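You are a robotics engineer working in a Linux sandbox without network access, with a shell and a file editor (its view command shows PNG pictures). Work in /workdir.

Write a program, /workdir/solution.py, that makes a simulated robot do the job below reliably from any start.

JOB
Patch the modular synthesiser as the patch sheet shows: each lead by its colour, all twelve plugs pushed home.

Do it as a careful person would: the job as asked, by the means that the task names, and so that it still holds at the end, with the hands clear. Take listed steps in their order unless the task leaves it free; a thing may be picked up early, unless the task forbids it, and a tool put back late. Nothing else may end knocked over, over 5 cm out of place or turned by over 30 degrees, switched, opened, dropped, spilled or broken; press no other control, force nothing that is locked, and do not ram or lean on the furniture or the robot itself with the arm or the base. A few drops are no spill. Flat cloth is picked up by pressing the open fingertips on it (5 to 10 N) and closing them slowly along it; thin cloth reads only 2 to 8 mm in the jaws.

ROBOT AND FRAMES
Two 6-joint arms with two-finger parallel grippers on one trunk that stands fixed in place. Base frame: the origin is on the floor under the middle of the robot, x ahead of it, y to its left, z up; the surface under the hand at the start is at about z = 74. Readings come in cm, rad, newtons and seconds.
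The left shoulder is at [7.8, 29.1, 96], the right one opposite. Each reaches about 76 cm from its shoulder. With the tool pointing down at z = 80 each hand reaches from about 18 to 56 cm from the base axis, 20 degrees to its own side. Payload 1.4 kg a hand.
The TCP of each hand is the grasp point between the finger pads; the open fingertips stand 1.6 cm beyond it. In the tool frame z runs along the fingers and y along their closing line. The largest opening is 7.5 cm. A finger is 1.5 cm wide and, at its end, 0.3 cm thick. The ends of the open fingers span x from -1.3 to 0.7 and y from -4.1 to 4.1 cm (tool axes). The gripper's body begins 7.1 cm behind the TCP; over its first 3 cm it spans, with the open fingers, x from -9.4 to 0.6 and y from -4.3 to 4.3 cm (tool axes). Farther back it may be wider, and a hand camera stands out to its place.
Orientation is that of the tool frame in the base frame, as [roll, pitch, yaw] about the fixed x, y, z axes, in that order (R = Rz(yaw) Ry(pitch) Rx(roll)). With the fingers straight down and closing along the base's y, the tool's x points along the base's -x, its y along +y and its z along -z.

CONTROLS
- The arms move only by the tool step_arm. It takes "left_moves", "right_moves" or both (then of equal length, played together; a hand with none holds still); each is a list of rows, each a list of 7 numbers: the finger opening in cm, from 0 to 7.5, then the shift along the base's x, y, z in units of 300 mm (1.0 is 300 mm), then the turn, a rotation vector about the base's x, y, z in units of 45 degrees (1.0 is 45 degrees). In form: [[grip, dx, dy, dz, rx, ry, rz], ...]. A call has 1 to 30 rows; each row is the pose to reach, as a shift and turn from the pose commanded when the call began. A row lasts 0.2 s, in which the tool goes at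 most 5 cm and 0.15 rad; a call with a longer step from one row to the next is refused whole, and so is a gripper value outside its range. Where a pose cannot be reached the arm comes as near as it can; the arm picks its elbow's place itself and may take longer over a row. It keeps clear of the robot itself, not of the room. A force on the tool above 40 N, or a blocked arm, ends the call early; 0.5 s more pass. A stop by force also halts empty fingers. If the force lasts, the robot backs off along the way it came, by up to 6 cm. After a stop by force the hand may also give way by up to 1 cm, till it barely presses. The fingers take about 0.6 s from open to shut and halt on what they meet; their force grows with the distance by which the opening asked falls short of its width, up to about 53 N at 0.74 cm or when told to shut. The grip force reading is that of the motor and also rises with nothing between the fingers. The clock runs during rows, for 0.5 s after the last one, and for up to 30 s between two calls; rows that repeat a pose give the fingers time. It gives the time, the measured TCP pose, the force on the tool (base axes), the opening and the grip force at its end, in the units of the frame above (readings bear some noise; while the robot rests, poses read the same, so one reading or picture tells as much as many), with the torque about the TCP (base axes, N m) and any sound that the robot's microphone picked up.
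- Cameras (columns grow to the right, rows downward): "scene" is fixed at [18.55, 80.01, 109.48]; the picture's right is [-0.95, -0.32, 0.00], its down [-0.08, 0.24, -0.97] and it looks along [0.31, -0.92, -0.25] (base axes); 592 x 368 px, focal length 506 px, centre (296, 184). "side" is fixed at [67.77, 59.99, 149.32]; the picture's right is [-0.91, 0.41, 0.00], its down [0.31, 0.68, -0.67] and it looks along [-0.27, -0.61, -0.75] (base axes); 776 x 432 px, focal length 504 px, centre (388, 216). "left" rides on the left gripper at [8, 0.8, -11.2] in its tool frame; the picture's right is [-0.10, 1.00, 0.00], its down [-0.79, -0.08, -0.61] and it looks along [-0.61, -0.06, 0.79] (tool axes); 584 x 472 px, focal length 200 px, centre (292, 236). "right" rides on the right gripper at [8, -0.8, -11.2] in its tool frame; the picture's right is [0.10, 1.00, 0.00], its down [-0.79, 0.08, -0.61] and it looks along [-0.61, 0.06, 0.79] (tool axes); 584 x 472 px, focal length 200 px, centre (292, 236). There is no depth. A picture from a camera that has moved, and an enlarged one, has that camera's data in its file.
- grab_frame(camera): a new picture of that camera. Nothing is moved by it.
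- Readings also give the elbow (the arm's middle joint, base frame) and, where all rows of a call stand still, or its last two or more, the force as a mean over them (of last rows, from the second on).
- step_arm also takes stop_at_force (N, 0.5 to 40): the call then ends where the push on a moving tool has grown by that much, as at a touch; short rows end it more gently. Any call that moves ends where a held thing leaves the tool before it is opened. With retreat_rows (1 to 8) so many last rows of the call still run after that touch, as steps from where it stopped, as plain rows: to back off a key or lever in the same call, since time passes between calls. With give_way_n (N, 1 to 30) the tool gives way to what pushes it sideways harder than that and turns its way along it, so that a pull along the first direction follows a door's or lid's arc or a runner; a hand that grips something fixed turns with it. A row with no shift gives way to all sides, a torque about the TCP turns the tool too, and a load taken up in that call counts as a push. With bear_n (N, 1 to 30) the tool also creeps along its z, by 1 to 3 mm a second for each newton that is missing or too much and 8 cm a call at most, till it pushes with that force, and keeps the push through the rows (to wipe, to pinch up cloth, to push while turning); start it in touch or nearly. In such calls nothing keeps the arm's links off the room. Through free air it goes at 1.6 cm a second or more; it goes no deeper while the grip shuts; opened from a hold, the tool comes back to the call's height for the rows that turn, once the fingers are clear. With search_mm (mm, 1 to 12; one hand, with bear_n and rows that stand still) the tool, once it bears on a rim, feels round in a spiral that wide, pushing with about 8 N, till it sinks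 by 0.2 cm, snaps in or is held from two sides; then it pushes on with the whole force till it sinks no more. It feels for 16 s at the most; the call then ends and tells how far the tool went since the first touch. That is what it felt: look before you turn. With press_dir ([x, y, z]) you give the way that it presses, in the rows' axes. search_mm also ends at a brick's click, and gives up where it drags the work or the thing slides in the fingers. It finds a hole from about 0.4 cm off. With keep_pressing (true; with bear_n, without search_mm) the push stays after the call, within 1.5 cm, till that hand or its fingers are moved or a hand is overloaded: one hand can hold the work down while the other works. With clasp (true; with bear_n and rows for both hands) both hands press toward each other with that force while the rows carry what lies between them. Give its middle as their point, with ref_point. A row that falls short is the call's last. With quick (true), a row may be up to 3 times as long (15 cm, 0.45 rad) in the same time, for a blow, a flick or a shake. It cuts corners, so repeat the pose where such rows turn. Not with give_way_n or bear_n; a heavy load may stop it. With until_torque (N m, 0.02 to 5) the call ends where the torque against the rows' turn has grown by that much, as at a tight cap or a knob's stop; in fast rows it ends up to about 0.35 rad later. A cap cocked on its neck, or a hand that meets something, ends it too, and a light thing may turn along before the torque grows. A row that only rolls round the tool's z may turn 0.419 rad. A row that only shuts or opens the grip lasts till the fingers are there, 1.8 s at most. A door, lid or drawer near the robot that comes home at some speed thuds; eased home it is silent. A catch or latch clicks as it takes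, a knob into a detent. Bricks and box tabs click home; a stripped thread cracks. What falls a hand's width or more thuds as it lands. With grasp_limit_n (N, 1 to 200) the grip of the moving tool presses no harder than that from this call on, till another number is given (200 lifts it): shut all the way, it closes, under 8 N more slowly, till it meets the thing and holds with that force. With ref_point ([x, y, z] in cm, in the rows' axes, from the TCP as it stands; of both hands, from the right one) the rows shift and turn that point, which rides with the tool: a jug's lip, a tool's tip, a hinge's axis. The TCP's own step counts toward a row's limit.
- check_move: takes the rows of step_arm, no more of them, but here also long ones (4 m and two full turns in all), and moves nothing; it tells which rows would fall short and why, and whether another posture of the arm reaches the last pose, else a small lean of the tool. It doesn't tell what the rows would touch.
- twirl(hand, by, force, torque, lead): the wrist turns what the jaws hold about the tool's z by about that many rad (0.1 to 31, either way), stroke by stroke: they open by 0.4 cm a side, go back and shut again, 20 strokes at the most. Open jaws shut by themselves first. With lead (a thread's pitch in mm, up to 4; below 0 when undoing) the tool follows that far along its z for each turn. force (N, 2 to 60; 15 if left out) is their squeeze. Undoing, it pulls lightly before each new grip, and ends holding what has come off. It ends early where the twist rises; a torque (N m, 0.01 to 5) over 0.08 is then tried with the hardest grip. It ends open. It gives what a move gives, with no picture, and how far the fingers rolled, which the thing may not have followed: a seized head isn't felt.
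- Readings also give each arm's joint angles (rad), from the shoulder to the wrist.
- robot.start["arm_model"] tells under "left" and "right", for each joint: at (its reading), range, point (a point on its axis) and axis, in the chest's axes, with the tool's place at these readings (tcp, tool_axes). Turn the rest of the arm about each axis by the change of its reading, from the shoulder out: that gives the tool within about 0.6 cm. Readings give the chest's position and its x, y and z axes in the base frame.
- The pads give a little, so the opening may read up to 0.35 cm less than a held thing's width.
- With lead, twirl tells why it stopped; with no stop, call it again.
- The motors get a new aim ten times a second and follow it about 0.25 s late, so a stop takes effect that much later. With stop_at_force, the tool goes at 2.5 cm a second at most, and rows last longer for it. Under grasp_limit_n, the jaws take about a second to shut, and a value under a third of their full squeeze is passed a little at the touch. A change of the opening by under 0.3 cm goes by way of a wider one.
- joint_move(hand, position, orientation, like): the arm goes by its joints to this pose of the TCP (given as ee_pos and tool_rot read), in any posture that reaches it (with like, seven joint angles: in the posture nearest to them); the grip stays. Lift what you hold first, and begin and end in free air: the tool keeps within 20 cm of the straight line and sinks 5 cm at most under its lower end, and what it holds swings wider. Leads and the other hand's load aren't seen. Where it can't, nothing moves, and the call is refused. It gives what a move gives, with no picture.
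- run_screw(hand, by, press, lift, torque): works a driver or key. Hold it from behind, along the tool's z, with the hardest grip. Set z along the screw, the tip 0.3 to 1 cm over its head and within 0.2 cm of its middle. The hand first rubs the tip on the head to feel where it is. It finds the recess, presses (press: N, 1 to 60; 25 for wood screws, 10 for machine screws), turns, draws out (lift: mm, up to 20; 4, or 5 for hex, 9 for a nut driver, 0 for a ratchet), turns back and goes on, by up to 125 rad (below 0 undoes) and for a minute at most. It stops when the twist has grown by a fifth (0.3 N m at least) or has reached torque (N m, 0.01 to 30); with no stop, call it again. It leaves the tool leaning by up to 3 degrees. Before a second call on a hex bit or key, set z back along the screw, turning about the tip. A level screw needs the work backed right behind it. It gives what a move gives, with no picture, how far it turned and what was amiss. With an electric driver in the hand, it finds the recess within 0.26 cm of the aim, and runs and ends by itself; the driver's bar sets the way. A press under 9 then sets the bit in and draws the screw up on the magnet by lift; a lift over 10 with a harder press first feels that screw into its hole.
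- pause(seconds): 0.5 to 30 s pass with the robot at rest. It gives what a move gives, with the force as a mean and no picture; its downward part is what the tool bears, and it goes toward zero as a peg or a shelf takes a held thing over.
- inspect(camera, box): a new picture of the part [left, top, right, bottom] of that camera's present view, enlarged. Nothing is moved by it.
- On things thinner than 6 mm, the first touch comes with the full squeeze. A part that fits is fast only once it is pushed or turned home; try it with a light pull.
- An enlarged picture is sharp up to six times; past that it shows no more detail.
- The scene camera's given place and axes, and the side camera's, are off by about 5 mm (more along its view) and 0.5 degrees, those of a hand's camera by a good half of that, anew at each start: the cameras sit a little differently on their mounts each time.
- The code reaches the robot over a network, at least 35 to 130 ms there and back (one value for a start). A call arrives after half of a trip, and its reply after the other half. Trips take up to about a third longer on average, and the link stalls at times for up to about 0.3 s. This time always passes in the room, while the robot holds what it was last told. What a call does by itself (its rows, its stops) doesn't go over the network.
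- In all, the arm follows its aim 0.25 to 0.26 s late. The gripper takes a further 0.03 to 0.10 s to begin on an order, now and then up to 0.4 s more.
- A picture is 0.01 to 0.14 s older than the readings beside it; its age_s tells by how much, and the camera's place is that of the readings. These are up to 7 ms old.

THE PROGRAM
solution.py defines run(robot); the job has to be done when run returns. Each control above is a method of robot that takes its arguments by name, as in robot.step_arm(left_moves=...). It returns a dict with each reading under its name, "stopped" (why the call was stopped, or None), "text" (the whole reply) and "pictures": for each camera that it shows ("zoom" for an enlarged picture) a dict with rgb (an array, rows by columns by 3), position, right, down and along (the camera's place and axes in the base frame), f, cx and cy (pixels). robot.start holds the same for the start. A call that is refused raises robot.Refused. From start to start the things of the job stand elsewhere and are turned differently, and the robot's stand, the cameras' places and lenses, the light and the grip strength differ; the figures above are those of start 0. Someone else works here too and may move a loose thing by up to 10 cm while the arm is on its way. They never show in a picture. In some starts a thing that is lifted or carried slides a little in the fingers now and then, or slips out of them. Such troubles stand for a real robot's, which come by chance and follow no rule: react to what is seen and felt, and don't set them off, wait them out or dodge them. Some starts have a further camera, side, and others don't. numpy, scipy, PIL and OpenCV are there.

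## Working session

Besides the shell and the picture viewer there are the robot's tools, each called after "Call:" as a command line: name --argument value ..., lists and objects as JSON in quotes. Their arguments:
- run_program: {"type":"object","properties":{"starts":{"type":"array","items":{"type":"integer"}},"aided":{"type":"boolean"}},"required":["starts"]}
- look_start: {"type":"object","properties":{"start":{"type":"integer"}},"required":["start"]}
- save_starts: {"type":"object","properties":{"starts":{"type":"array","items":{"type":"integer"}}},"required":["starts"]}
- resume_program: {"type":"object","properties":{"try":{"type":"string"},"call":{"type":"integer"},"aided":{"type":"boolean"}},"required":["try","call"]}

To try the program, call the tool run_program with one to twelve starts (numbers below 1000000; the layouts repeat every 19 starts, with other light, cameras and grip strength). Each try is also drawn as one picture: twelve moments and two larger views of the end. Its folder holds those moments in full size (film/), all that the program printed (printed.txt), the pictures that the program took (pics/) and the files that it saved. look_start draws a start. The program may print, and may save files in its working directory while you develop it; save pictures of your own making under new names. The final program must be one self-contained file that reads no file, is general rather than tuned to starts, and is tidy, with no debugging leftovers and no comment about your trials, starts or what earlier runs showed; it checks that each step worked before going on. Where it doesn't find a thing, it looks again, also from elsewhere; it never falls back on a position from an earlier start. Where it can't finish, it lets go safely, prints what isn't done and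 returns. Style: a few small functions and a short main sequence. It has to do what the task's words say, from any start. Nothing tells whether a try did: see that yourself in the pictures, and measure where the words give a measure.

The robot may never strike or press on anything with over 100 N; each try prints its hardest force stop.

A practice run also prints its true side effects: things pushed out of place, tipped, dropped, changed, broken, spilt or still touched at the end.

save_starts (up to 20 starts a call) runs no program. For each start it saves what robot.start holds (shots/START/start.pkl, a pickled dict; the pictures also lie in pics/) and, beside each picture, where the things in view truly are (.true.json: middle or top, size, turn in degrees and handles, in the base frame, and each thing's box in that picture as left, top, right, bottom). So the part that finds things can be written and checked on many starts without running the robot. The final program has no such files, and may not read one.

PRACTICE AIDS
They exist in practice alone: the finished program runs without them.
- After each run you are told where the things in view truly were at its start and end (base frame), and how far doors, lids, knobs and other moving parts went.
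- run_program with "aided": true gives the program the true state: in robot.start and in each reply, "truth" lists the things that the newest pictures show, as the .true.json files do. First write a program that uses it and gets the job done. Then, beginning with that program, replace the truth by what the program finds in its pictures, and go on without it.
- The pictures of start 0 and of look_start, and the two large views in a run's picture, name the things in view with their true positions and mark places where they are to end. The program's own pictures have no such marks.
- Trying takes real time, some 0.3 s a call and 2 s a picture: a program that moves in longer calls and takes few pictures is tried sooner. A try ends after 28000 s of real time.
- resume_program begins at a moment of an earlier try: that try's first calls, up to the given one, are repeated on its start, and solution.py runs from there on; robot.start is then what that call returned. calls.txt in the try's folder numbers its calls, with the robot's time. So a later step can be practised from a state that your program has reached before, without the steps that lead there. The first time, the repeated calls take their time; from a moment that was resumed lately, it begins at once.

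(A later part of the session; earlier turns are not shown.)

Call:
run_program --starts '[0,2,5,9,3,7]' --aided true

```text
start 0: the program ran to its end; ended at 151 s after 156 calls; force stops 0; side effects: sy purple a is still touched; picture: runs/012_start0/film.png
truly, at the start (base frame, cm): red patch lead middle [33.1, 4.4, 74.3]; red plug middle [33.0, 17.6, 74.6], turned 1.0 degrees; red plug middle [33.1, -8.8, 74.6], turned 180.0 degrees; yellow patch lead middle [36.3, -0.7, 74.3]; yellow plug middle [37.4, 15.4, 74.6], turned 176.0 degrees; yellow plug middle [35.4, -16.9, 74.6], turned -3.0 degrees; blue patch lead middle [39.9, 3.8, 74.3]; blue plug middle [39.6, 22.0, 74.6], turned -179.0 degrees; blue plug middle [40.4, -14.4, 74.6], turned 2.0 degrees; green patch lead middle [70.3, 8.0, 74.3]; green plug middle [70.2, 22.2, 74.6], turned 0.0 degrees; green plug middle [70.2, -6.2, 74.6], turned 180.0 degrees; purple patch lead middle [44.5, 6.1, 74.3]; purple plug middle [44.9, 25.3, 74.6], turned 177.0 degrees; purple plug middle [44.1, -13.0, 74.6], turned 0.0 degrees; orange patch lead middle [65.2, 2.6, 74.3]
truly, at the end (base frame, cm): red patch lead middle [33.1, 4.4, 74.3]; red plug middle [33.0, 17.6, 74.6], turned 1.0 degrees; red plug middle [33.1, -8.8, 74.6], turned 180.0 degrees; yellow patch lead middle [36.3, -0.7, 74.3]; yellow plug middle [37.4, 15.4, 74.6], turned 176.0 degrees; yellow plug middle [35.4, -16.9, 74.6], turned -3.0 degrees; blue patch lead middle [39.9, 3.8, 74.3]; blue plug middle [39.6, 22.0, 74.6], turned -179.0 degrees; blue plug middle [40.4, -14.4, 74.6], turned 2.0 degrees; green patch lead middle [70.3, 8.0, 74.3]; green plug middle [70.2, 22.2, 74.6], turned 0.0 degrees; green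 plug middle [70.2, -6.2, 74.6], turned 180.0 degrees; purple patch lead middle [48.9, -0.8, 81.7]; purple plug middle [50.8, 11.7, 82.2], turned -16.0 degrees; purple plug middle [43.0, -16.2, 74.6], turned 155.0 degrees; orange patch lead middle [65.2, 2.6, 74.3]
-1.7, 0.7, 2.0]
 102.8 settle 0 0.07 [-0.   -0.06  0.06] [-0.22 -0.28 -0.05]
 104.0   lag [-0.4  1.3 -0.8 -3.   0.7 -1. ] [-4.2, 1.7, 4.2]
 104.9   lag [-0.3  0.7  0.4  2.5 -0.1 -0. ] [-2.5, 0.5, 1.5]
 105.9   lag [ 0.1  0.6  0.4  2.9  0.  -0.1] [-1.2, -0.6, 1.9]
 105.9 pic 18 scene miss real 269
 105.9 TRIAL v1 hover [ 0.04 -0.16  0.29] touch [-0.05 -0.09 -0.38] press [-0.06 -0.04 -0.43] rub [-0.09 -0.13 -0.48] MISS w 1.04
 109.0   lag [-1.   1.1 -0.9 -3.3  0.9 -1.2] [-0.3, -0.1, 0.8]
 111.3 settle 2 0.09 [0.05 0.04 0.12] [-0.21 -0.09 -0.  ]
 113.4   lag [ 0.2  1.1  0.9  5.1 -1.   0.3] [0.0, -0.3, 1.1]
 114.4   lag [-0.3  1.1  0.8  5.3 -0.5  0. ] [0.0, 0.0, -0.2]
 114.4 pic 19 scene miss real 290
 114.4 TRIAL v2 hover [-0.12 -0.3   0.23] touch [ 0.02 -0.1  -0.24] press [-0.08 -0.03 -0.41] rub [-0.04 -0.   -0.41] MISS w 1.04
 116.5   lag [ 0.9 -1.7  0.6  3.6 -1.1 -0.3] [1.0, 0.3, -1.1]
 119.0 settle 2 0.06 [ 0.   -0.    0.09] [-0.11 -0.21 -0.08]
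 121.6   lag [-0.2  1.   0.7  7.  -0.5 -0.1] [0.0, 0.5, 2.5]
 122.8   lag [ 0.6  0.9  0.6  6.5 -2.7 -0.2] [0.0, 0.3, 2.3]
 122.8 pic 20 scene miss real 310
 122.8 TRIAL v3 hover [-0.08 -0.24  0.25] touch [-0.07 -0.38 -0.15] press [-0.07 -0.34 -0.22] rub [-0.16 -0.12 -0.26] MISS w 1.04
 128.2   lag [ 0.2 -1.2 -0.2 -2.9 -0.5 -0. ] [-0.2, -0.4, -1.6]
 128.2 settle 2 0.21 [-0.   -0.15  0.23] [-0.24 -0.42 -0.01]
 131.0   lag [-0.4  0.9  0.8  6.8 -0.1  0.1] [0.4, -0.7, 2.8]
 132.0   lag [-0.5  0.9  0.7  6.3  1.4  0.2] [1.3, -0.8, 1.1]
 132.0 pic 21 scene miss real 333
 132.0 TRIAL v0 hover [-0.11  0.31  0.11] touch [-0.06 -0.03 -0.18] press [-0.06 -0.01 -0.31] rub [-0.13 -0.17 -0.43] MISS w 1.04
 136.3 settle 1 0.05 [-0.01 -0.02  0.07] [-0.16 -0.01 -0.13]
 138.9   lag [ 0.4  0.7  0.3  3.1 -0.3  0.1] [0.4, -0.3, 2.3]
 139.9   lag [-0.2  0.6  0.4  3.4  0.4  0.1] [-0.3, 0.1, 0.9]
 139.9 pic 22 scene miss real 352
 139.9 TRIAL v1 hover [0.27 0.15 0.28] touch [ 0.42  0.03 -0.11] press [ 0.38 -0.05 -0.13] rub [ 0.43 -0.05 -0.13] MISS w 1.04
 145.4 settle 2 0.21 [ 0.04 -0.18  0.15] [-0.11 -0.13 -0.14]
 147.8   lag [-0.6  1.3  0.7  5.6 -0.2  0.4] [0.1, -0.4, 2.6]
 148.8   lag [-0.5  1.3  0.7  5.6 -0.2  0.4] [-1.3, -0.1, 2.5]
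 148.8 pic 23 scene miss real 375
 148.8 TRIAL v2 hover [0.07 0.36 0.19] touch [ 0.24 -0.02 -0.1 ] press [ 0.22  0.07 -0.14] rub [ 0.21  0.05 -0.15] MISS w 1.04
 150.8 pic 24 left  real 380
 150.8   fit purple 2.9 11.8 [-3.    3.68  3.39] [ 0.01 -0.01 -1.  ]
 150.8 slid [-0.01 -0.01  0.    0.14 -0.02  0.13]

start 2: the program ran to its end; ended at 144 s after 151 calls; force stops 0; side effects: sy blue a is still touched; picture: runs/012_start2/film.png
truly, at the start (base frame, cm): red patch lead middle [33.9, 19.8, 74.3]; red plug middle [24.5, 29.1, 74.6], turned 46.0 degrees; red plug middle [43.2, 10.5, 74.6], turned -135.0 degrees; yellow patch lead middle [32.3, 27.0, 74.3]; yellow plug middle [21.1, 38.7, 74.6], turned -136.0 degrees; yellow plug middle [43.6, 15.4, 74.6], turned 44.0 degrees; blue patch lead middle [34.9, 29.2, 74.3]; blue plug middle [22.1, 42.1, 74.6], turned -135.0 degrees; blue plug middle [47.9, 16.3, 74.6], turned 45.0 degrees; green patch lead middle [54.6, 51.8, 74.3]; green plug middle [44.5, 61.8, 74.6], turned 45.0 degrees; green plug middle [64.6, 41.7, 74.6], turned -135.0 degrees; purple patch lead middle [37.5, 30.8, 74.3]; purple plug middle [23.9, 44.4, 74.6], turned -136.0 degrees; purple plug middle [51.1, 17.3, 74.6], turned 46.0 degrees; orange patch lead middle [54.0, 48.2, 74.3]
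truly, at the end (base frame, cm): red patch lead middle [33.9, 19.8, 74.3]; red plug middle [24.5, 29.1, 74.6], turned 46.0 degrees; red plug middle [43.2, 10.5, 74.6], turned -135.0 degrees; yellow patch lead middle [32.3, 27.0, 74.3]; yellow plug middle [21.1, 38.7, 74.6], turned -136.0 degrees; yellow plug middle [43.6, 15.4, 74.6], turned 44.0 degrees; blue patch lead middle [46.2, 34.8, 83.6]; blue plug middle [41.2, 44.8, 82.2], turned 32.0 degrees; blue plug middle [47.3, 20.3, 74.9], turned -164.0 degrees; green patch lead middle [54.6, 51.8, 74.3]; green plug middle [44.5, 61.8, 74.6], turned 45.0 degrees; green plug middle [64.6, 41.7, 74.6], turned -135.0 degrees; purple patch lead middle [37.5, 30.8, 74.3]; purple plug middle [23.9, 44.4, 74.6], turned -143.0 degrees; purple plug middle [51.1, 17.3, 74.6], turned 100.0 degrees; orange patch lead middle [54.0, 48.2, 74.3]
 1.2  0.5  5.5 -0.7 -0. ] [-1.3, -0.7, 3.7]
  94.0   lag [-0.5  1.2  0.5  5.6  0.1 -0.8] [-2.5, 0.2, 5.1]
  94.0 pic 17 scene miss real 241
  94.0 TRIAL v0 hover [0.03 0.18 0.14] touch [ 0.1  -0.08 -0.18] press [ 0.05 -0.02 -0.19] rub [ 0.05 -0.05 -0.2 ] MISS w 1.03
  98.7 settle 2 0.03 [-0.01  0.01  0.03] [-0.03  0.04  0.38]
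 102.2 pic 18 scene miss real 261
 102.2 TRIAL v1 hover [-0.18  0.02  0.32] touch [-0.15 -0.1  -0.16] press [-0.14 -0.09 -0.17] rub [-0.15 -0.1  -0.17] MISS w 1.03
 105.4   lag [-0.2  1.   0.8 -2.9 -0.3  0.7] [-0.1, 0.7, 0.4]
 106.2   lag [-0.2  0.5  0.5 -2.6  1.3 -0.6] [-0.6, -0.4, 0.7]
 106.2 settle 1 0.02 [-0.    0.01 -0.01] [ 0.21  0.02 -0.02]
 108.5   lag [-0.1  0.7  0.7  6.3 -1.   0.1] [1.3, 2.4, 0.2]
 109.5   lag [-0.1  0.7  0.7  6.3 -1.   0.1] [0.9, 0.4, -0.5]
 109.5 pic 19 scene miss real 279
 109.5 TRIAL v2 hover [-0.19 -0.17  0.36] touch [-0.13 -0.1  -0.19] press [-0.1  -0.07 -0.25] rub [-0.1  -0.07 -0.25] MISS w 1.03
 114.9 settle 2 0.11 [-0.08  0.04 -0.1 ] [ 0.02  0.15 -0.03]
 117.4   lag [-0.2  1.   0.7  5.3 -1.  -0.5] [0.2, 0.2, 1.5]
 118.6   lag [ 0.7  1.1  0.8  4.7 -2.3 -0.6] [0.0, -1.0, 2.3]
 118.6 pic 20 scene miss real 303
 118.6 TRIAL v3 hover [-0.16 -0.19  0.45] touch [-0.09 -0.14 -0.18] press [-0.12 -0.05 -0.23] rub [-0.15 -0.   -0.19] MISS w 1.03
 121.8   lag [ 0.8  0.9  0.9 -2.7 -0.7 -0.1] [0.4, 0.0, 0.8]
 122.5 settle 1 0.05 [-0.01 -0.04  0.03] [ 0.2   0.14 -0.3 ]
 124.8   lag [ 0.4  1.   0.9  4.6 -1.   0. ] [-1.1, 1.3, 1.0]
 125.8   lag [-0.3  1.   0.8  4.8 -0.2 -0.6] [1.1, 1.2, 1.0]
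 125.8 pic 21 scene miss real 321
 125.8 TRIAL v0 hover [-0.16 -0.04  0.32] touch [-0.1  -0.07 -0.17] press [-0.16 -0.12 -0.21] rub [-0.14 -0.08 -0.22] MISS w 1.03
 129.6 settle 1 0.05 [-0.03 -0.02 -0.06] [ 0.05  0.04 -0.04]
 133.5 pic 22 scene miss real 339
 133.5 TRIAL v1 hover [0.17 0.21 0.41] touch [ 0.1   0.16 -0.13] press [ 0.08  0.08 -0.13] rub [ 0.07  0.05 -0.13] MISS w 1.03
 137.5   lag [-0.6 -1.8 -1.4  2.6  0.5 -0.4] [0.3, 0.9, -1.5]
 139.0 settle 2 0.32 [ 0.25 -0.02  0.34] [-0.1  -0.18  0.05]
 141.2   lag [ 0.2  1.   0.7  5.7 -1.1  0.2] [-1.1, -0.7, 2.1]
 142.2   lag [ 0.3  1.   0.6  5.9 -0.9  0. ] [-0.6, -1.2, 2.2]
 142.2 pic 23 scene miss real 362
 142.2 TRIAL v2 hover [-0.34  0.29  0.01] touch [ 0.09  0.16 -0.11] press [ 0.07  0.15 -0.13] rub [ 0.05  0.13 -0.14] MISS w 1.03
 144.2 pic 24 left  real 368
 144.2   fit blue 5.4 17.6 [0.13 8.86 3.22] [-0.01  0.   -1.  ]
 144.2 slid [ 0.    0.01  0.    0.09  0.02 -0.01]

start 5: the program ran to its end; ended at 167 s after 158 calls; force stops 0; side effects: sy yellow b is still touched; sy yellow lead is still touched; picture: runs/012_start5/film.png
truly, at the start (base frame, cm): red patch lead middle [33.0, -2.0, 74.3]; red plug middle [33.1, 11.2, 74.6], turned 0.0 degrees; red plug middle [32.8, -15.2, 74.6], turned 179.0 degrees; yellow patch lead middle [36.0, 1.4, 74.3]; yellow plug middle [35.9, 17.6, 74.6], turned -179.0 degrees; yellow plug middle [36.4, -14.8, 74.6], turned 1.0 degrees; blue patch lead middle [38.6, -4.7, 74.3]; blue plug middle [39.7, 13.5, 74.6], turned 176.0 degrees; blue plug middle [37.7, -22.9, 74.6], turned -3.0 degrees; green patch lead middle [65.1, -11.6, 74.5]; green plug middle [67.9, -25.5, 74.6], turned -171.0 degrees; purple patch lead middle [42.8, -7.5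, 74.3]; purple plug middle [42.7, 11.7, 74.6], turned 179.0 degrees; purple plug middle [42.9, -26.7, 74.6], turned 1.0 degrees; orange patch lead middle [65.0, 3.0, 74.3]; orange plug middle [66.3, 16.1, 74.6], turned -5.0 degrees
truly, at the end (base frame, cm): red patch lead middle [33.0, -2.0, 74.3]; red plug middle [33.2, 11.2, 74.6], turned 3.0 degrees; red plug middle [32.9, -15.2, 74.6], turned 177.0 degrees; yellow patch lead middle [47.8, 12.3, 82.3]; yellow plug middle [37.2, 19.8, 74.8], turned 50.0 degrees; yellow plug middle [51.9, 3.4, 81.8], turned -166.0 degrees; blue patch lead middle [38.6, -4.8, 74.3]; blue plug middle [39.7, 13.4, 74.6], turned 177.0 degrees; blue plug middle [37.8, -23.0, 74.6], turned -3.0 degrees; green patch lead middle [65.1, -11.6, 74.5]; green plug middle [67.9, -25.5, 74.6], turned -171.0 degrees; purple patch lead middle [42.8, -7.5, 74.3]; purple plug middle [42.7, 11.7, 74.6], turned 179.0 degrees; purple plug middle [42.9, -26.7, 74.6], turned 1.0 degrees; orange patch lead middle [65.0, 3.0, 74.3]; orange plug middle [66.3, 16.1, 74.6], turned -5.0 degrees
0.11 -0.23] MISS w 1.08
 113.7   lag [-0.4 -0.3  0.3 -2.9 -0.4  0.3] [-0.5, 0.6, -0.6]
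 114.5   lag [-0.9 -0.1  0.  -3.3 -0.4 -1. ] [-0.7, 0.9, -0.6]
 114.5 settle 2 0.18 [0.07 0.09 0.21] [ 0.22 -0.26  0.01]
 117.4   lag [-0.3  1.1  0.9  5.1  1.3  0.3] [-0.6, -0.9, 1.1]
 118.5   lag [-0.1  0.9  2.8  0.9  1.3  0.3] [-0.8, 1.1, 2.8]
 118.5 pic 18 scene miss real 365
 118.5 TRIAL v0 hover [ 0.14 -0.33  0.13] touch [ 0.27 -0.28 -0.09] press [ 0.2  -0.21 -0.14] rub [ 0.27 -0.23 -0.09] MISS w 1.08
 122.8   lag [ 0.9 -0.5  0.4 -2.9 -0.4  0.5] [1.4, 0.7, -1.4]
 123.6   lag [-0.7 -0.4  0.5 -3.8 -0.2  0.1] [-0.2, -0.6, 0.5]
 124.5 settle 2 0.29 [-0.08 -0.24 -0.18] [-0.54  0.48 -0.14]
 128.4 pic 19 scene miss real 399
 128.4 TRIAL v1 hover [0.09 0.43 0.54] touch [ 0.08  0.01 -0.19] press [ 0.06  0.04 -0.16] rub [ 0.09 -0.02 -0.28] MISS w 1.08
 131.8 settle 0 0.03 [-0.   -0.03 -0.01] [-0.09 -0.17 -0.19]
 133.9   lag [-0.2  1.1  1.2  4.2  1.2  0. ] [0.2, -0.5, 1.7]
 135.0   lag [-0.2  1.1  1.3  4.1  1.2 -0. ] [-0.4, 0.4, 0.9]
 135.0 pic 20 scene miss real 422
 135.0 TRIAL v2 hover [0.04 0.19 0.35] touch [ 0.03  0.02 -0.25] press [-0.01  0.08 -0.29] rub [-0.01  0.09 -0.29] MISS w 1.08
 138.3   lag [ 0.9 -1.9  2.6 -3.   0.6 -0. ] [2.3, 0.7, -0.8]
 139.1   lag [ 0.5 -1.8  1.8 -3.2 -0.7  0.1] [2.1, 1.0, -0.5]
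 140.8 settle 2 0.12 [-0.07 -0.01 -0.16] [-0.13  0.12  0.21]
 143.7   lag [0.2 1.2 1.1 4.2 1.3 0.1] [0.4, -0.4, 2.7]
 144.9   lag [ 0.3  1.6 -0.6  7.5  1.2  0.1] [-0.6, -2.0, 1.8]
 144.9 pic 21 scene miss real 454
 144.9 TRIAL v3 hover [-0.2  -0.02  0.51] touch [-0.21  0.1  -0.1 ] press [-0.21  0.05 -0.12] rub [-0.25  0.   -0.09] MISS w 1.08
 151.0   lag [ 0.4 -0.5  0.5 -2.5 -0.4  1.1] [0.0, -0.5, 0.3]
 151.0 settle 2 0.22 [ 0.16 -0.02  0.23] [ 0.5  -0.34 -0.06]
 153.9   lag [-0.5  1.2  1.4  3.5  1.4  0.1] [-1.5, -1.3, 2.1]
 154.9   lag [-0.5  0.9  3.3 -0.8  1.5  0.1] [0.5, 1.7, 1.7]
 154.9 pic 22 scene miss real 485
 154.9 TRIAL v0 hover [-0.42 -0.23  0.11] touch [-0.17 -0.18 -0.08] press [-0.26 -0.09 -0.07] rub [-0.25 -0.08 -0.05] MISS w 1.08
 158.2   lag [-1.2  1.3 -0.9 -2.9  1.  -1. ] [-1.6, -0.2, 0.6]
 160.7 settle 2 0.21 [0.07 0.13 0.24] [ 0.28 -0.25  0.06]
 164.6 pic 23 scene miss real 517
 164.6 TRIAL v1 hover [ 0.11 -0.13  0.1 ] touch [ 0.18 -0.08 -0.2 ] press [ 0.07 -0.   -0.23] rub [ 0.11 -0.01 -0.32] MISS w 1.08
 166.9 pic 24 right  real 526
 166.9   fit yellow 5.2 15.9 [0.15 5.22 2.82] [-0.02 -0.01 -1.  ]
 166.9 slid [ 0.    0.02 -0.    0.08  0.01  0.  ]

start 9: the program ran to its end; ended at 157 s after 163 calls; force stops 0; side effects: sy yellow b is still touched; picture: runs/012_start9/film.png
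truly, at the start (base frame, cm): red patch lead middle [33.5, -11.8, 74.3]; red plug middle [34.0, 1.4, 74.6], turned -2.0 degrees; red plug middle [32.8, -25.0, 74.6], turned 177.0 degrees; yellow patch lead middle [36.5, -0.2, 74.3]; yellow plug middle [36.3, 16.0, 74.6], turned -179.0 degrees; yellow plug middle [36.9, -16.4, 74.6], turned 2.0 degrees; blue patch lead middle [40.3, -4.1, 74.3]; blue plug middle [40.4, 14.1, 74.6], turned 180.0 degrees; blue plug middle [40.4, -22.3, 74.6], turned 0.0 degrees; green patch lead middle [69.7, -12.5, 74.3]; green plug middle [69.6, 1.7, 74.6], turned 1.0 degrees; green plug middle [69.7, -26.7, 74.6], turned 180.0 degrees; purple patch lead middle [44.3, -3.1, 74.3]; purple plug middle [45.1, 16.1, 74.6], turned 176.0 degrees; purple plug middle [43.6, -22.2, 74.6], turned -1.0 degrees; orange patch lead middle [67.3, -1.3, 74.3]
truly, at the end (base frame, cm): red patch lead middle [33.5, -11.8, 74.3]; red plug middle [34.0, 1.4, 74.6], turned -2.0 degrees; red plug middle [32.8, -25.0, 74.6], turned 177.0 degrees; yellow patch lead middle [49.4, 11.2, 82.3]; yellow plug middle [38.4, 18.2, 74.8], turned 58.0 degrees; yellow plug middle [54.4, 2.5, 81.6], turned -165.0 degrees; blue patch lead middle [40.3, -4.1, 74.3]; blue plug middle [40.3, 14.1, 74.6], turned 177.0 degrees; blue plug middle [40.3, -22.3, 74.6], turned 3.0 degrees; green patch lead middle [69.7, -12.5, 74.3]; green plug middle [69.6, 1.7, 74.6], turned 1.0 degrees; green plug middle [69.7, -26.7, 74.6], turned 180.0 degrees; purple patch lead middle [44.3, -3.1, 74.3]; purple plug middle [45.1, 16.1, 74.6], turned 176.0 degrees; purple plug middle [43.6, -22.2, 74.6], turned -1.0 degrees; orange patch lead middle [67.3, -1.3, 74.3]
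-2.3, 1.4]
  99.3 pic 17 scene miss real 256
  99.3 TRIAL v3 hover [-0.3   0.31  0.24] touch [-0.19  0.39 -0.08] press [-0.16  0.34 -0.12] rub [-0.35  0.12 -0.13] MISS w 1.09
 104.6 settle 2 0.29 [ 0.2  -0.06  0.31] [ 0.43 -0.49 -0.18]
 107.1   lag [-0.1  1.3  1.1  4.9  0.9  0.1] [0.1, 1.7, 0.6]
 108.1   lag [-0.2  1.   1.6  5.2  1.   0.1] [1.2, 2.2, 2.0]
 108.1 pic 18 scene miss real 280
 108.1 TRIAL v0 hover [-0.4  -0.15  0.03] touch [-0.08 -0.29 -0.1 ] press [-0.12 -0.26 -0.11] rub [-0.04 -0.14 -0.13] MISS w 1.09
 113.8 settle 2 0.13 [ 0.06 -0.1   0.06] [ 0.01 -0.22 -0.13]
 117.4 pic 19 scene miss real 306
 117.4 TRIAL v1 hover [ 0.19 -0.05  0.28] touch [ 0.39 -0.06 -0.11] press [ 0.41 -0.05 -0.08] rub [ 0.51  0.06 -0.06] MISS w 1.09
 121.2   lag [ 0.9 -0.6 -1.8  3.1 -1.6  2.7] [-0.3, -0.4, -0.2]
 122.0   lag [ 1.1 -0.3 -2.4  4.1 -1.8  3. ] [-0.2, -0.6, -0.9]
 122.7   lag [ 0.7 -0.1 -1.5  2.8 -0.8  1.7] [0.8, 0.1, -1.0]
 122.7 settle 2 0.12 [-0.12 -0.   -0.05] [ 0.17 -0.1  -0.05]
 125.5   lag [0.5 1.2 1.2 4.9 0.9 0.2] [0.1, 0.5, 2.4]
 126.4   lag [0.2 1.2 1.2 4.9 1.  0.1] [-1.1, 0.8, 2.4]
 126.4 pic 20 scene miss real 328
 126.4 TRIAL v2 hover [0.44 0.15 0.39] touch [ 0.47  0.26 -0.08] press [ 0.52  0.17 -0.11] rub [ 0.49  0.21 -0.12] MISS w 1.09
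 131.1   lag [-0.3 -1.3 -1.3  3.1 -0.8  2.4] [0.6, 0.6, -0.6]
 131.8 settle 2 0.26 [0.19 0.03 0.25] [ 0.42 -0.49 -0.16]
 134.5   lag [-0.1  1.3  0.9  5.6  1.   0.4] [0.4, 0.5, 2.4]
 135.7   lag [ 0.4  1.6 -1.2  7.6 -0.2  0.2] [-0.7, -0.9, 1.4]
 135.7 pic 21 scene miss real 353
 135.7 TRIAL v3 hover [-0.05  0.21  0.09] touch [ 0.3   0.15 -0.1 ] press [ 0.26  0.19 -0.1 ] rub [ 0.02  0.03 -0.36] MISS w 1.09
 141.4 settle 2 0.13 [-0.07 -0.11 -0.04] [-0.    0.07 -0.12]
 144.5   lag [0.4 1.2 1.  5.6 0.8 0.5] [-0.1, 0.9, 1.9]
 145.5   lag [0.5 1.2 1.7 3.8 0.8 0.5] [0.0, 0.3, 2.7]
 145.5 pic 22 scene miss real 380
 145.5 TRIAL v0 hover [0.23 0.34 0.39] touch [ 0.17  0.27 -0.1 ] press [ 0.22  0.22 -0.1 ] rub [ 0.26  0.17 -0.08] MISS w 1.09
 147.6   lag [ 0.  -1.6 -1.8  2.8  0.8  1.6] [-0.2, 0.7, 0.0]
 150.9 settle 2 0.17 [ 0.08 -0.08  0.19] [ 0.02 -0.27 -0.36]
 153.6   lag [0.3 0.7 0.5 2.6 0.4 0.1] [0.2, -1.1, 0.1]
 154.7 pic 23 scene miss real 404
 154.7 TRIAL v1 hover [-0.06 -0.08  0.15] touch [ 0.08  0.01 -0.06] press [ 0.11 -0.05 -0.07] rub [ 0.23 -0.08 -0.04] MISS w 1.09
 157.1 pic 24 right  real 412
 157.1   fit yellow 5.9 17.1 [0.31 5.07 2.7 ] [-0.01 -0.01 -1.  ]
 157.1 slid [-0.    0.01 -0.    0.01  0.   -0.01]

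start 3: the program ran to its end; ended at 148 s after 150 calls; force stops 0; side effects: sy blue b is still touched; sy blue lead is still touched; picture: runs/012_start3/film.png
truly, at the start (base frame, cm): red patch lead middle [28.6, -10.2, 74.3]; red plug middle [28.5, 3.0, 74.6], turned 0.0 degrees; red plug middle [28.5, -23.4, 74.6], turned 180.0 degrees; yellow patch lead middle [31.3, -6.5, 74.3]; yellow plug middle [30.7, 9.7, 74.6], turned -178.0 degrees; yellow plug middle [32.1, -22.7, 74.6], turned 3.0 degrees; blue patch lead middle [35.3, -9.1, 74.3]; blue plug middle [35.4, 9.1, 74.6], turned 180.0 degrees; blue plug middle [35.4, -27.3, 74.6], turned 0.0 degrees; green patch lead middle [66.3, -11.9, 74.3]; green plug middle [66.7, 2.3, 74.6], turned -2.0 degrees; green plug middle [65.7, -26.1, 74.6], turned 178.0 degrees; purple patch lead middle [40.8, -11.1, 74.3]; purple plug middle [41.8, 8.1, 74.6], turned 176.0 degrees; purple plug middle [39.9, -30.3, 74.6], turned -2.0 degrees; orange patch lead middle [62.6, -5.6, 74.3]
truly, at the end (base frame, cm): red patch lead middle [28.6, -10.2, 74.3]; red plug middle [28.5, 3.0, 74.6], turned 0.0 degrees; red plug middle [28.5, -23.4, 74.6], turned 180.0 degrees; yellow patch lead middle [31.3, -6.5, 74.3]; yellow plug middle [30.7, 9.7, 74.6], turned -178.0 degrees; yellow plug middle [32.1, -22.7, 74.6], turned 3.0 degrees; blue patch lead middle [46.1, -3.9, 81.7]; blue plug middle [36.3, 8.8, 74.7], turned 39.0 degrees; blue plug middle [50.7, -15.1, 81.8], turned -168.0 degrees; green patch lead middle [66.3, -11.9, 74.3]; green plug middle [66.7, 2.3, 74.6], turned -2.0 degrees; green plug middle [65.7, -26.1, 74.6], turned 178.0 degrees; purple patch lead middle [40.8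, -11.1, 74.3]; purple plug middle [41.8, 8.1, 74.6], turned 176.0 degrees; purple plug middle [39.9, -30.3, 74.6], turned -2.0 degrees; orange patch lead middle [62.6, -5.6, 74.3]
0.05] press [0.29 0.15 0.02] rub [-0.11  0.14 -0.25] MISS w 1.05
  91.9 settle 2 0.12 [ 0.05 -0.1  -0.05] [-0.11 -0.15 -0.14]
  94.8   lag [-0.1  1.1  0.9  5.9  0.3  0.2] [-1.5, 0.0, 2.8]
  95.8   lag [-0.2  1.1  1.6  4.1  1.2  0.2] [-2.6, 0.1, 4.9]
  95.8 pic 17 scene miss real 287
  95.8 TRIAL v0 hover [0.12 0.37 0.4 ] touch [0.32 0.34 0.01] press [0.31 0.42 0.01] rub [ 0.35  0.31 -0.01] MISS w 1.05
  99.0 settle 0 0.08 [-0.03 -0.01  0.11] [ 0.01 -0.2  -0.17]
 101.9 pic 18 scene miss real 306
 101.9 TRIAL v1 hover [ 0.21 -0.22  0.24] touch [ 0.4  -0.04  0.05] press [ 0.42 -0.08  0.06] rub [0.57 0.   0.08] MISS w 1.05
 104.9   lag [ 1.3 -1.   1.5 -2.8 -0.9  1. ] [0.6, 0.4, -0.6]
 107.4   lag [ 0.3 -0.1  1.2 -3.3 -0.3  0.1] [2.6, 0.1, -0.8]
 107.4 settle 2 0.24 [ 0.17 -0.11  0.17] [ 0.18 -0.52 -0.2 ]
 109.9   lag [-0.6  1.   1.2  5.3  0.9 -0.2] [-1.7, 0.2, 2.9]
 110.9   lag [-0.8  1.   1.2  5.3  1.  -0.3] [-1.4, -0.8, 3.1]
 110.9 pic 19 scene miss real 333
 110.9 TRIAL v2 hover [-0.08 -0.05  0.17] touch [ 0.11 -0.19 -0.05] press [ 0.09 -0.06 -0.07] rub [ 0.09 -0.03 -0.08] MISS w 1.05
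 116.4 settle 2 0.11 [ 0.05 -0.06  0.12] [ 0.33 -0.16 -0.19]
 118.9   lag [-0.5  1.1  1.   5.2  0.4  0.1] [-1.1, -0.3, 2.7]
 120.1   lag [-0.7  1.  -0.3  7.2 -0.5 -0.4] [-1.6, -1.1, 2.5]
 120.1 pic 20 scene miss real 362
 120.1 TRIAL v3 hover [ 0.01 -0.14  0.23] touch [ 0.29 -0.2   0.01] press [ 0.23 -0.05 -0.  ] rub [-0.07  0.03 -0.26] MISS w 1.05
 125.0 settle 2 0.07 [0.03 0.   0.1 ] [-0.14 -0.09 -0.12]
 127.4   lag [0.8 0.9 0.8 6.8 0.4 0.3] [1.3, 0.3, 1.8]
 128.3   lag [0.8 0.9 1.4 5.1 0.7 0.1] [2.0, -0.1, 0.1]
 128.3 pic 21 scene miss real 389
 128.3 TRIAL v0 hover [-0.39  0.1   0.25] touch [-0.22  0.19 -0.01] press [-0.15  0.09 -0.06] rub [-0.11  0.06 -0.07] MISS w 1.05
 133.9 settle 2 0.15 [0.04 0.11 0.14] [ 0.09 -0.3  -0.  ]
 137.8 pic 22 scene miss real 419
 137.8 TRIAL v1 hover [-0.19 -0.34  0.2 ] touch [-0.    0.04 -0.05] press [ 0.03  0.   -0.04] rub [ 0.06  0.01 -0.12] MISS w 1.05
 141.8 settle 1 0.08 [-0.01  0.05  0.09] [0.11 0.05 0.1 ]
 144.7   lag [ 0.1  1.2  1.   5.2  0.6 -0. ] [0.9, -0.3, 2.3]
 145.7   lag [ 0.   1.1  1.   5.2  0.7 -0. ] [-0.1, 0.5, 2.1]
 145.7 pic 23 scene miss real 443
 145.7 TRIAL v2 hover [ 0.14 -0.26  0.26] touch [ 0.35 -0.2   0.04] press [ 0.33 -0.22  0.03] rub [ 0.32 -0.21  0.02] MISS w 1.05
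 147.7 pic 24 right  real 451
 147.7   fit blue 4.9 14.9 [ 0.17 -8.92  2.93] [-0.01  0.01 -1.  ]
 147.7 slid [ 0.01 -0.   -0.   -0.06 -0.   -0.01]

start 7: the program ran to its end; ended at 157 s after 160 calls; force stops 0; side effects: sy purple a is still touched; picture: runs/012_start7/film.png
truly, at the start (base frame, cm): red patch lead middle [30.1, 25.6, 74.3]; red plug middle [20.8, 35.0, 74.6], turned 45.0 degrees; red plug middle [39.3, 16.2, 74.6], turned -136.0 degrees; yellow patch lead middle [31.3, 28.5, 74.3]; yellow plug middle [19.9, 40.0, 74.6], turned -135.0 degrees; yellow plug middle [42.8, 17.1, 74.6], turned 45.0 degrees; blue patch lead middle [34.9, 29.2, 74.3]; blue plug middle [22.1, 42.1, 74.6], turned -135.0 degrees; blue plug middle [47.9, 16.3, 74.6], turned 45.0 degrees; green patch lead middle [61.8, 45.6, 74.3]; green plug middle [52.0, 55.8, 74.6], turned 44.0 degrees; green plug middle [71.6, 35.3, 74.6], turned -137.0 degrees; purple patch lead middle [38.9, 31.3, 74.3]; purple plug middle [25.6, 45.2, 74.6], turned -137.0 degrees; purple plug middle [52.3, 17.5, 74.6], turned 45.0 degrees; orange patch lead middle [50.1, 53.4, 74.3]
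truly, at the end (base frame, cm): red patch lead middle [30.1, 25.6, 74.3]; red plug middle [20.8, 35.0, 74.6], turned 45.0 degrees; red plug middle [39.3, 16.2, 74.6], turned -136.0 degrees; yellow patch lead middle [31.3, 28.5, 74.3]; yellow plug middle [19.9, 40.0, 74.6], turned -135.0 degrees; yellow plug middle [42.8, 17.1, 74.6], turned 45.0 degrees; blue patch lead middle [34.9, 29.2, 74.3]; blue plug middle [22.1, 42.1, 74.6], turned -135.0 degrees; blue plug middle [47.9, 16.3, 74.6], turned 45.0 degrees; green patch lead middle [61.8, 45.6, 74.3]; green plug middle [52.0, 55.8, 74.6], turned 44.0 degrees; green plug middle [71.6, 35.3, 74.6], turned -137.0 degrees; purple patch lead middle [45.7, 32.5, 83.5]; purple plug middle [38.2, 42.3, 82.3], turned 37.0 degrees; purple plug middle [51.7, 17.6, 74.8], turned -152.0 degrees; orange patch lead middle [50.1, 53.4, 74.3]
RIAL v1 hover [ 0.18 -0.17  0.41] touch [ 0.32 -0.2  -0.05] press [ 0.36 -0.18 -0.02] rub [ 0.53 -0.22  0.02] MISS w 1.05
 110.0   lag [ 0.4 -0.8 -1.7  3.1 -1.  -0.4] [-0.7, 0.5, -0.5]
 113.6 settle 2 0.07 [-0.07  0.   -0.04] [ 0.12  0.27 -0.08]
 116.0   lag [-0.2  0.6  0.6  4.9 -1.7 -0.5] [-0.1, -0.4, 0.8]
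 117.0   lag [ 0.   0.6  0.7  4.4 -1.9 -0.2] [-0.1, -0.1, 1.3]
 117.0 pic 19 scene miss real 301
 117.0 TRIAL v2 hover [0.08 0.21 0.39] touch [ 0.03  0.15 -0.27] press [ 0.05  0.15 -0.35] rub [ 0.04  0.13 -0.35] MISS w 1.05
 119.2   lag [-0.3 -1.4 -1.5  5.2  0.4 -1.8] [0.4, -0.2, -2.3]
 121.8   lag [ 1.1 -1.3 -0.4  2.5 -0.1 -0.5] [0.7, 0.8, -1.9]
 122.6   lag [-0.  -0.5 -0.2  2.9 -0.3 -1.3] [0.3, 0.5, -0.2]
 122.6 settle 2 0.11 [-0.08  0.05 -0.09] [0.26 0.08 0.14]
 124.0   lag [-0.6  0.9  0.   4.6  0.4 -1.3] [-1.5, -0.9, 3.1]
 125.0   lag [-0.4  1.   0.5  4.3 -1.6 -0.4] [-1.1, -0.6, 3.1]
 126.2   lag [ 1.7  0.9  1.   2.5 -2.8  0.2] [0.5, -2.2, 2.6]
 126.2 pic 20 scene miss real 324
 126.2 TRIAL v3 hover [ 0.42 -0.12  0.44] touch [ 0.49 -0.17 -0.03] press [ 0.51 -0.14 -0.03] rub [ 0.4  -0.34 -0.03] MISS w 1.05
 128.3   lag [ 1.1 -1.4 -1.3  4.4 -1.3 -1.8] [1.0, 0.5, -2.2]
 132.0 settle 2 0.13 [ 0.04  0.1  -0.11] [0.12 0.02 0.16]
 134.8   lag [ 0.4  0.7  0.7  4.4 -1.8 -0.2] [-2.0, -1.6, 2.1]
 135.8   lag [ 0.3  0.7  0.5  4.5 -0.1 -0.8] [0.6, -0.6, 1.5]
 135.8 pic 21 scene miss real 349
 135.8 TRIAL v0 hover [-0.05  0.07  0.46] touch [ 0.08  0.24 -0.12] press [ 0.08  0.13 -0.16] rub [-0.02  0.01 -0.34] MISS w 1.05
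 137.9   lag [-0.3 -1.1 -1.7  4.1  1.2 -2.2] [0.8, 0.4, -3.0]
 141.4 settle 2 0.28 [-0.1   0.26 -0.05] [0.07 0.05 0.12]
 145.0 pic 22 scene miss real 372
 145.0 TRIAL v1 hover [0.23 0.04 0.4 ] touch [ 0.23  0.25 -0.07] press [ 0.22  0.21 -0.04] rub [ 0.23  0.18 -0.03] MISS w 1.05
 149.1   lag [ 0.5 -0.5 -1.  -2.5 -1.1  0.5] [0.3, 0.5, -1.9]
 150.7   lag [ 0.5 -1.2 -0.2  3.3  0.1 -1.2] [-1.1, 0.5, -0.3]
 150.7 settle 2 0.19 [-0.16  0.07 -0.09] [0.31 0.36 0.05]
 152.3   lag [ 0.3  0.7  0.4  3.1 -0.9 -1. ] [-1.7, -2.7, 5.9]
 153.3   lag [-0.   1.   0.7  3.  -2.2  0.2] [-0.8, -0.6, 3.9]
 154.3   lag [-0.   1.   0.7  3.  -2.2  0.2] [0.4, -1.1, 3.9]
 154.3 pic 23 scene miss real 395
 154.3 TRIAL v2 hover [0.22 0.07 0.44] touch [ 0.1   0.12 -0.12] press [ 0.09  0.16 -0.12] rub [ 0.09  0.16 -0.12] MISS w 1.05
 156.4 pic 24 left  real 400
 156.4   fit purple 3.5 11.0 [-3.2   3.75  3.41] [ 0.03  0.   -1.  ]
 156.4 slid [ 0.01 -0.02  0.    0.21  0.05  0.06]
```

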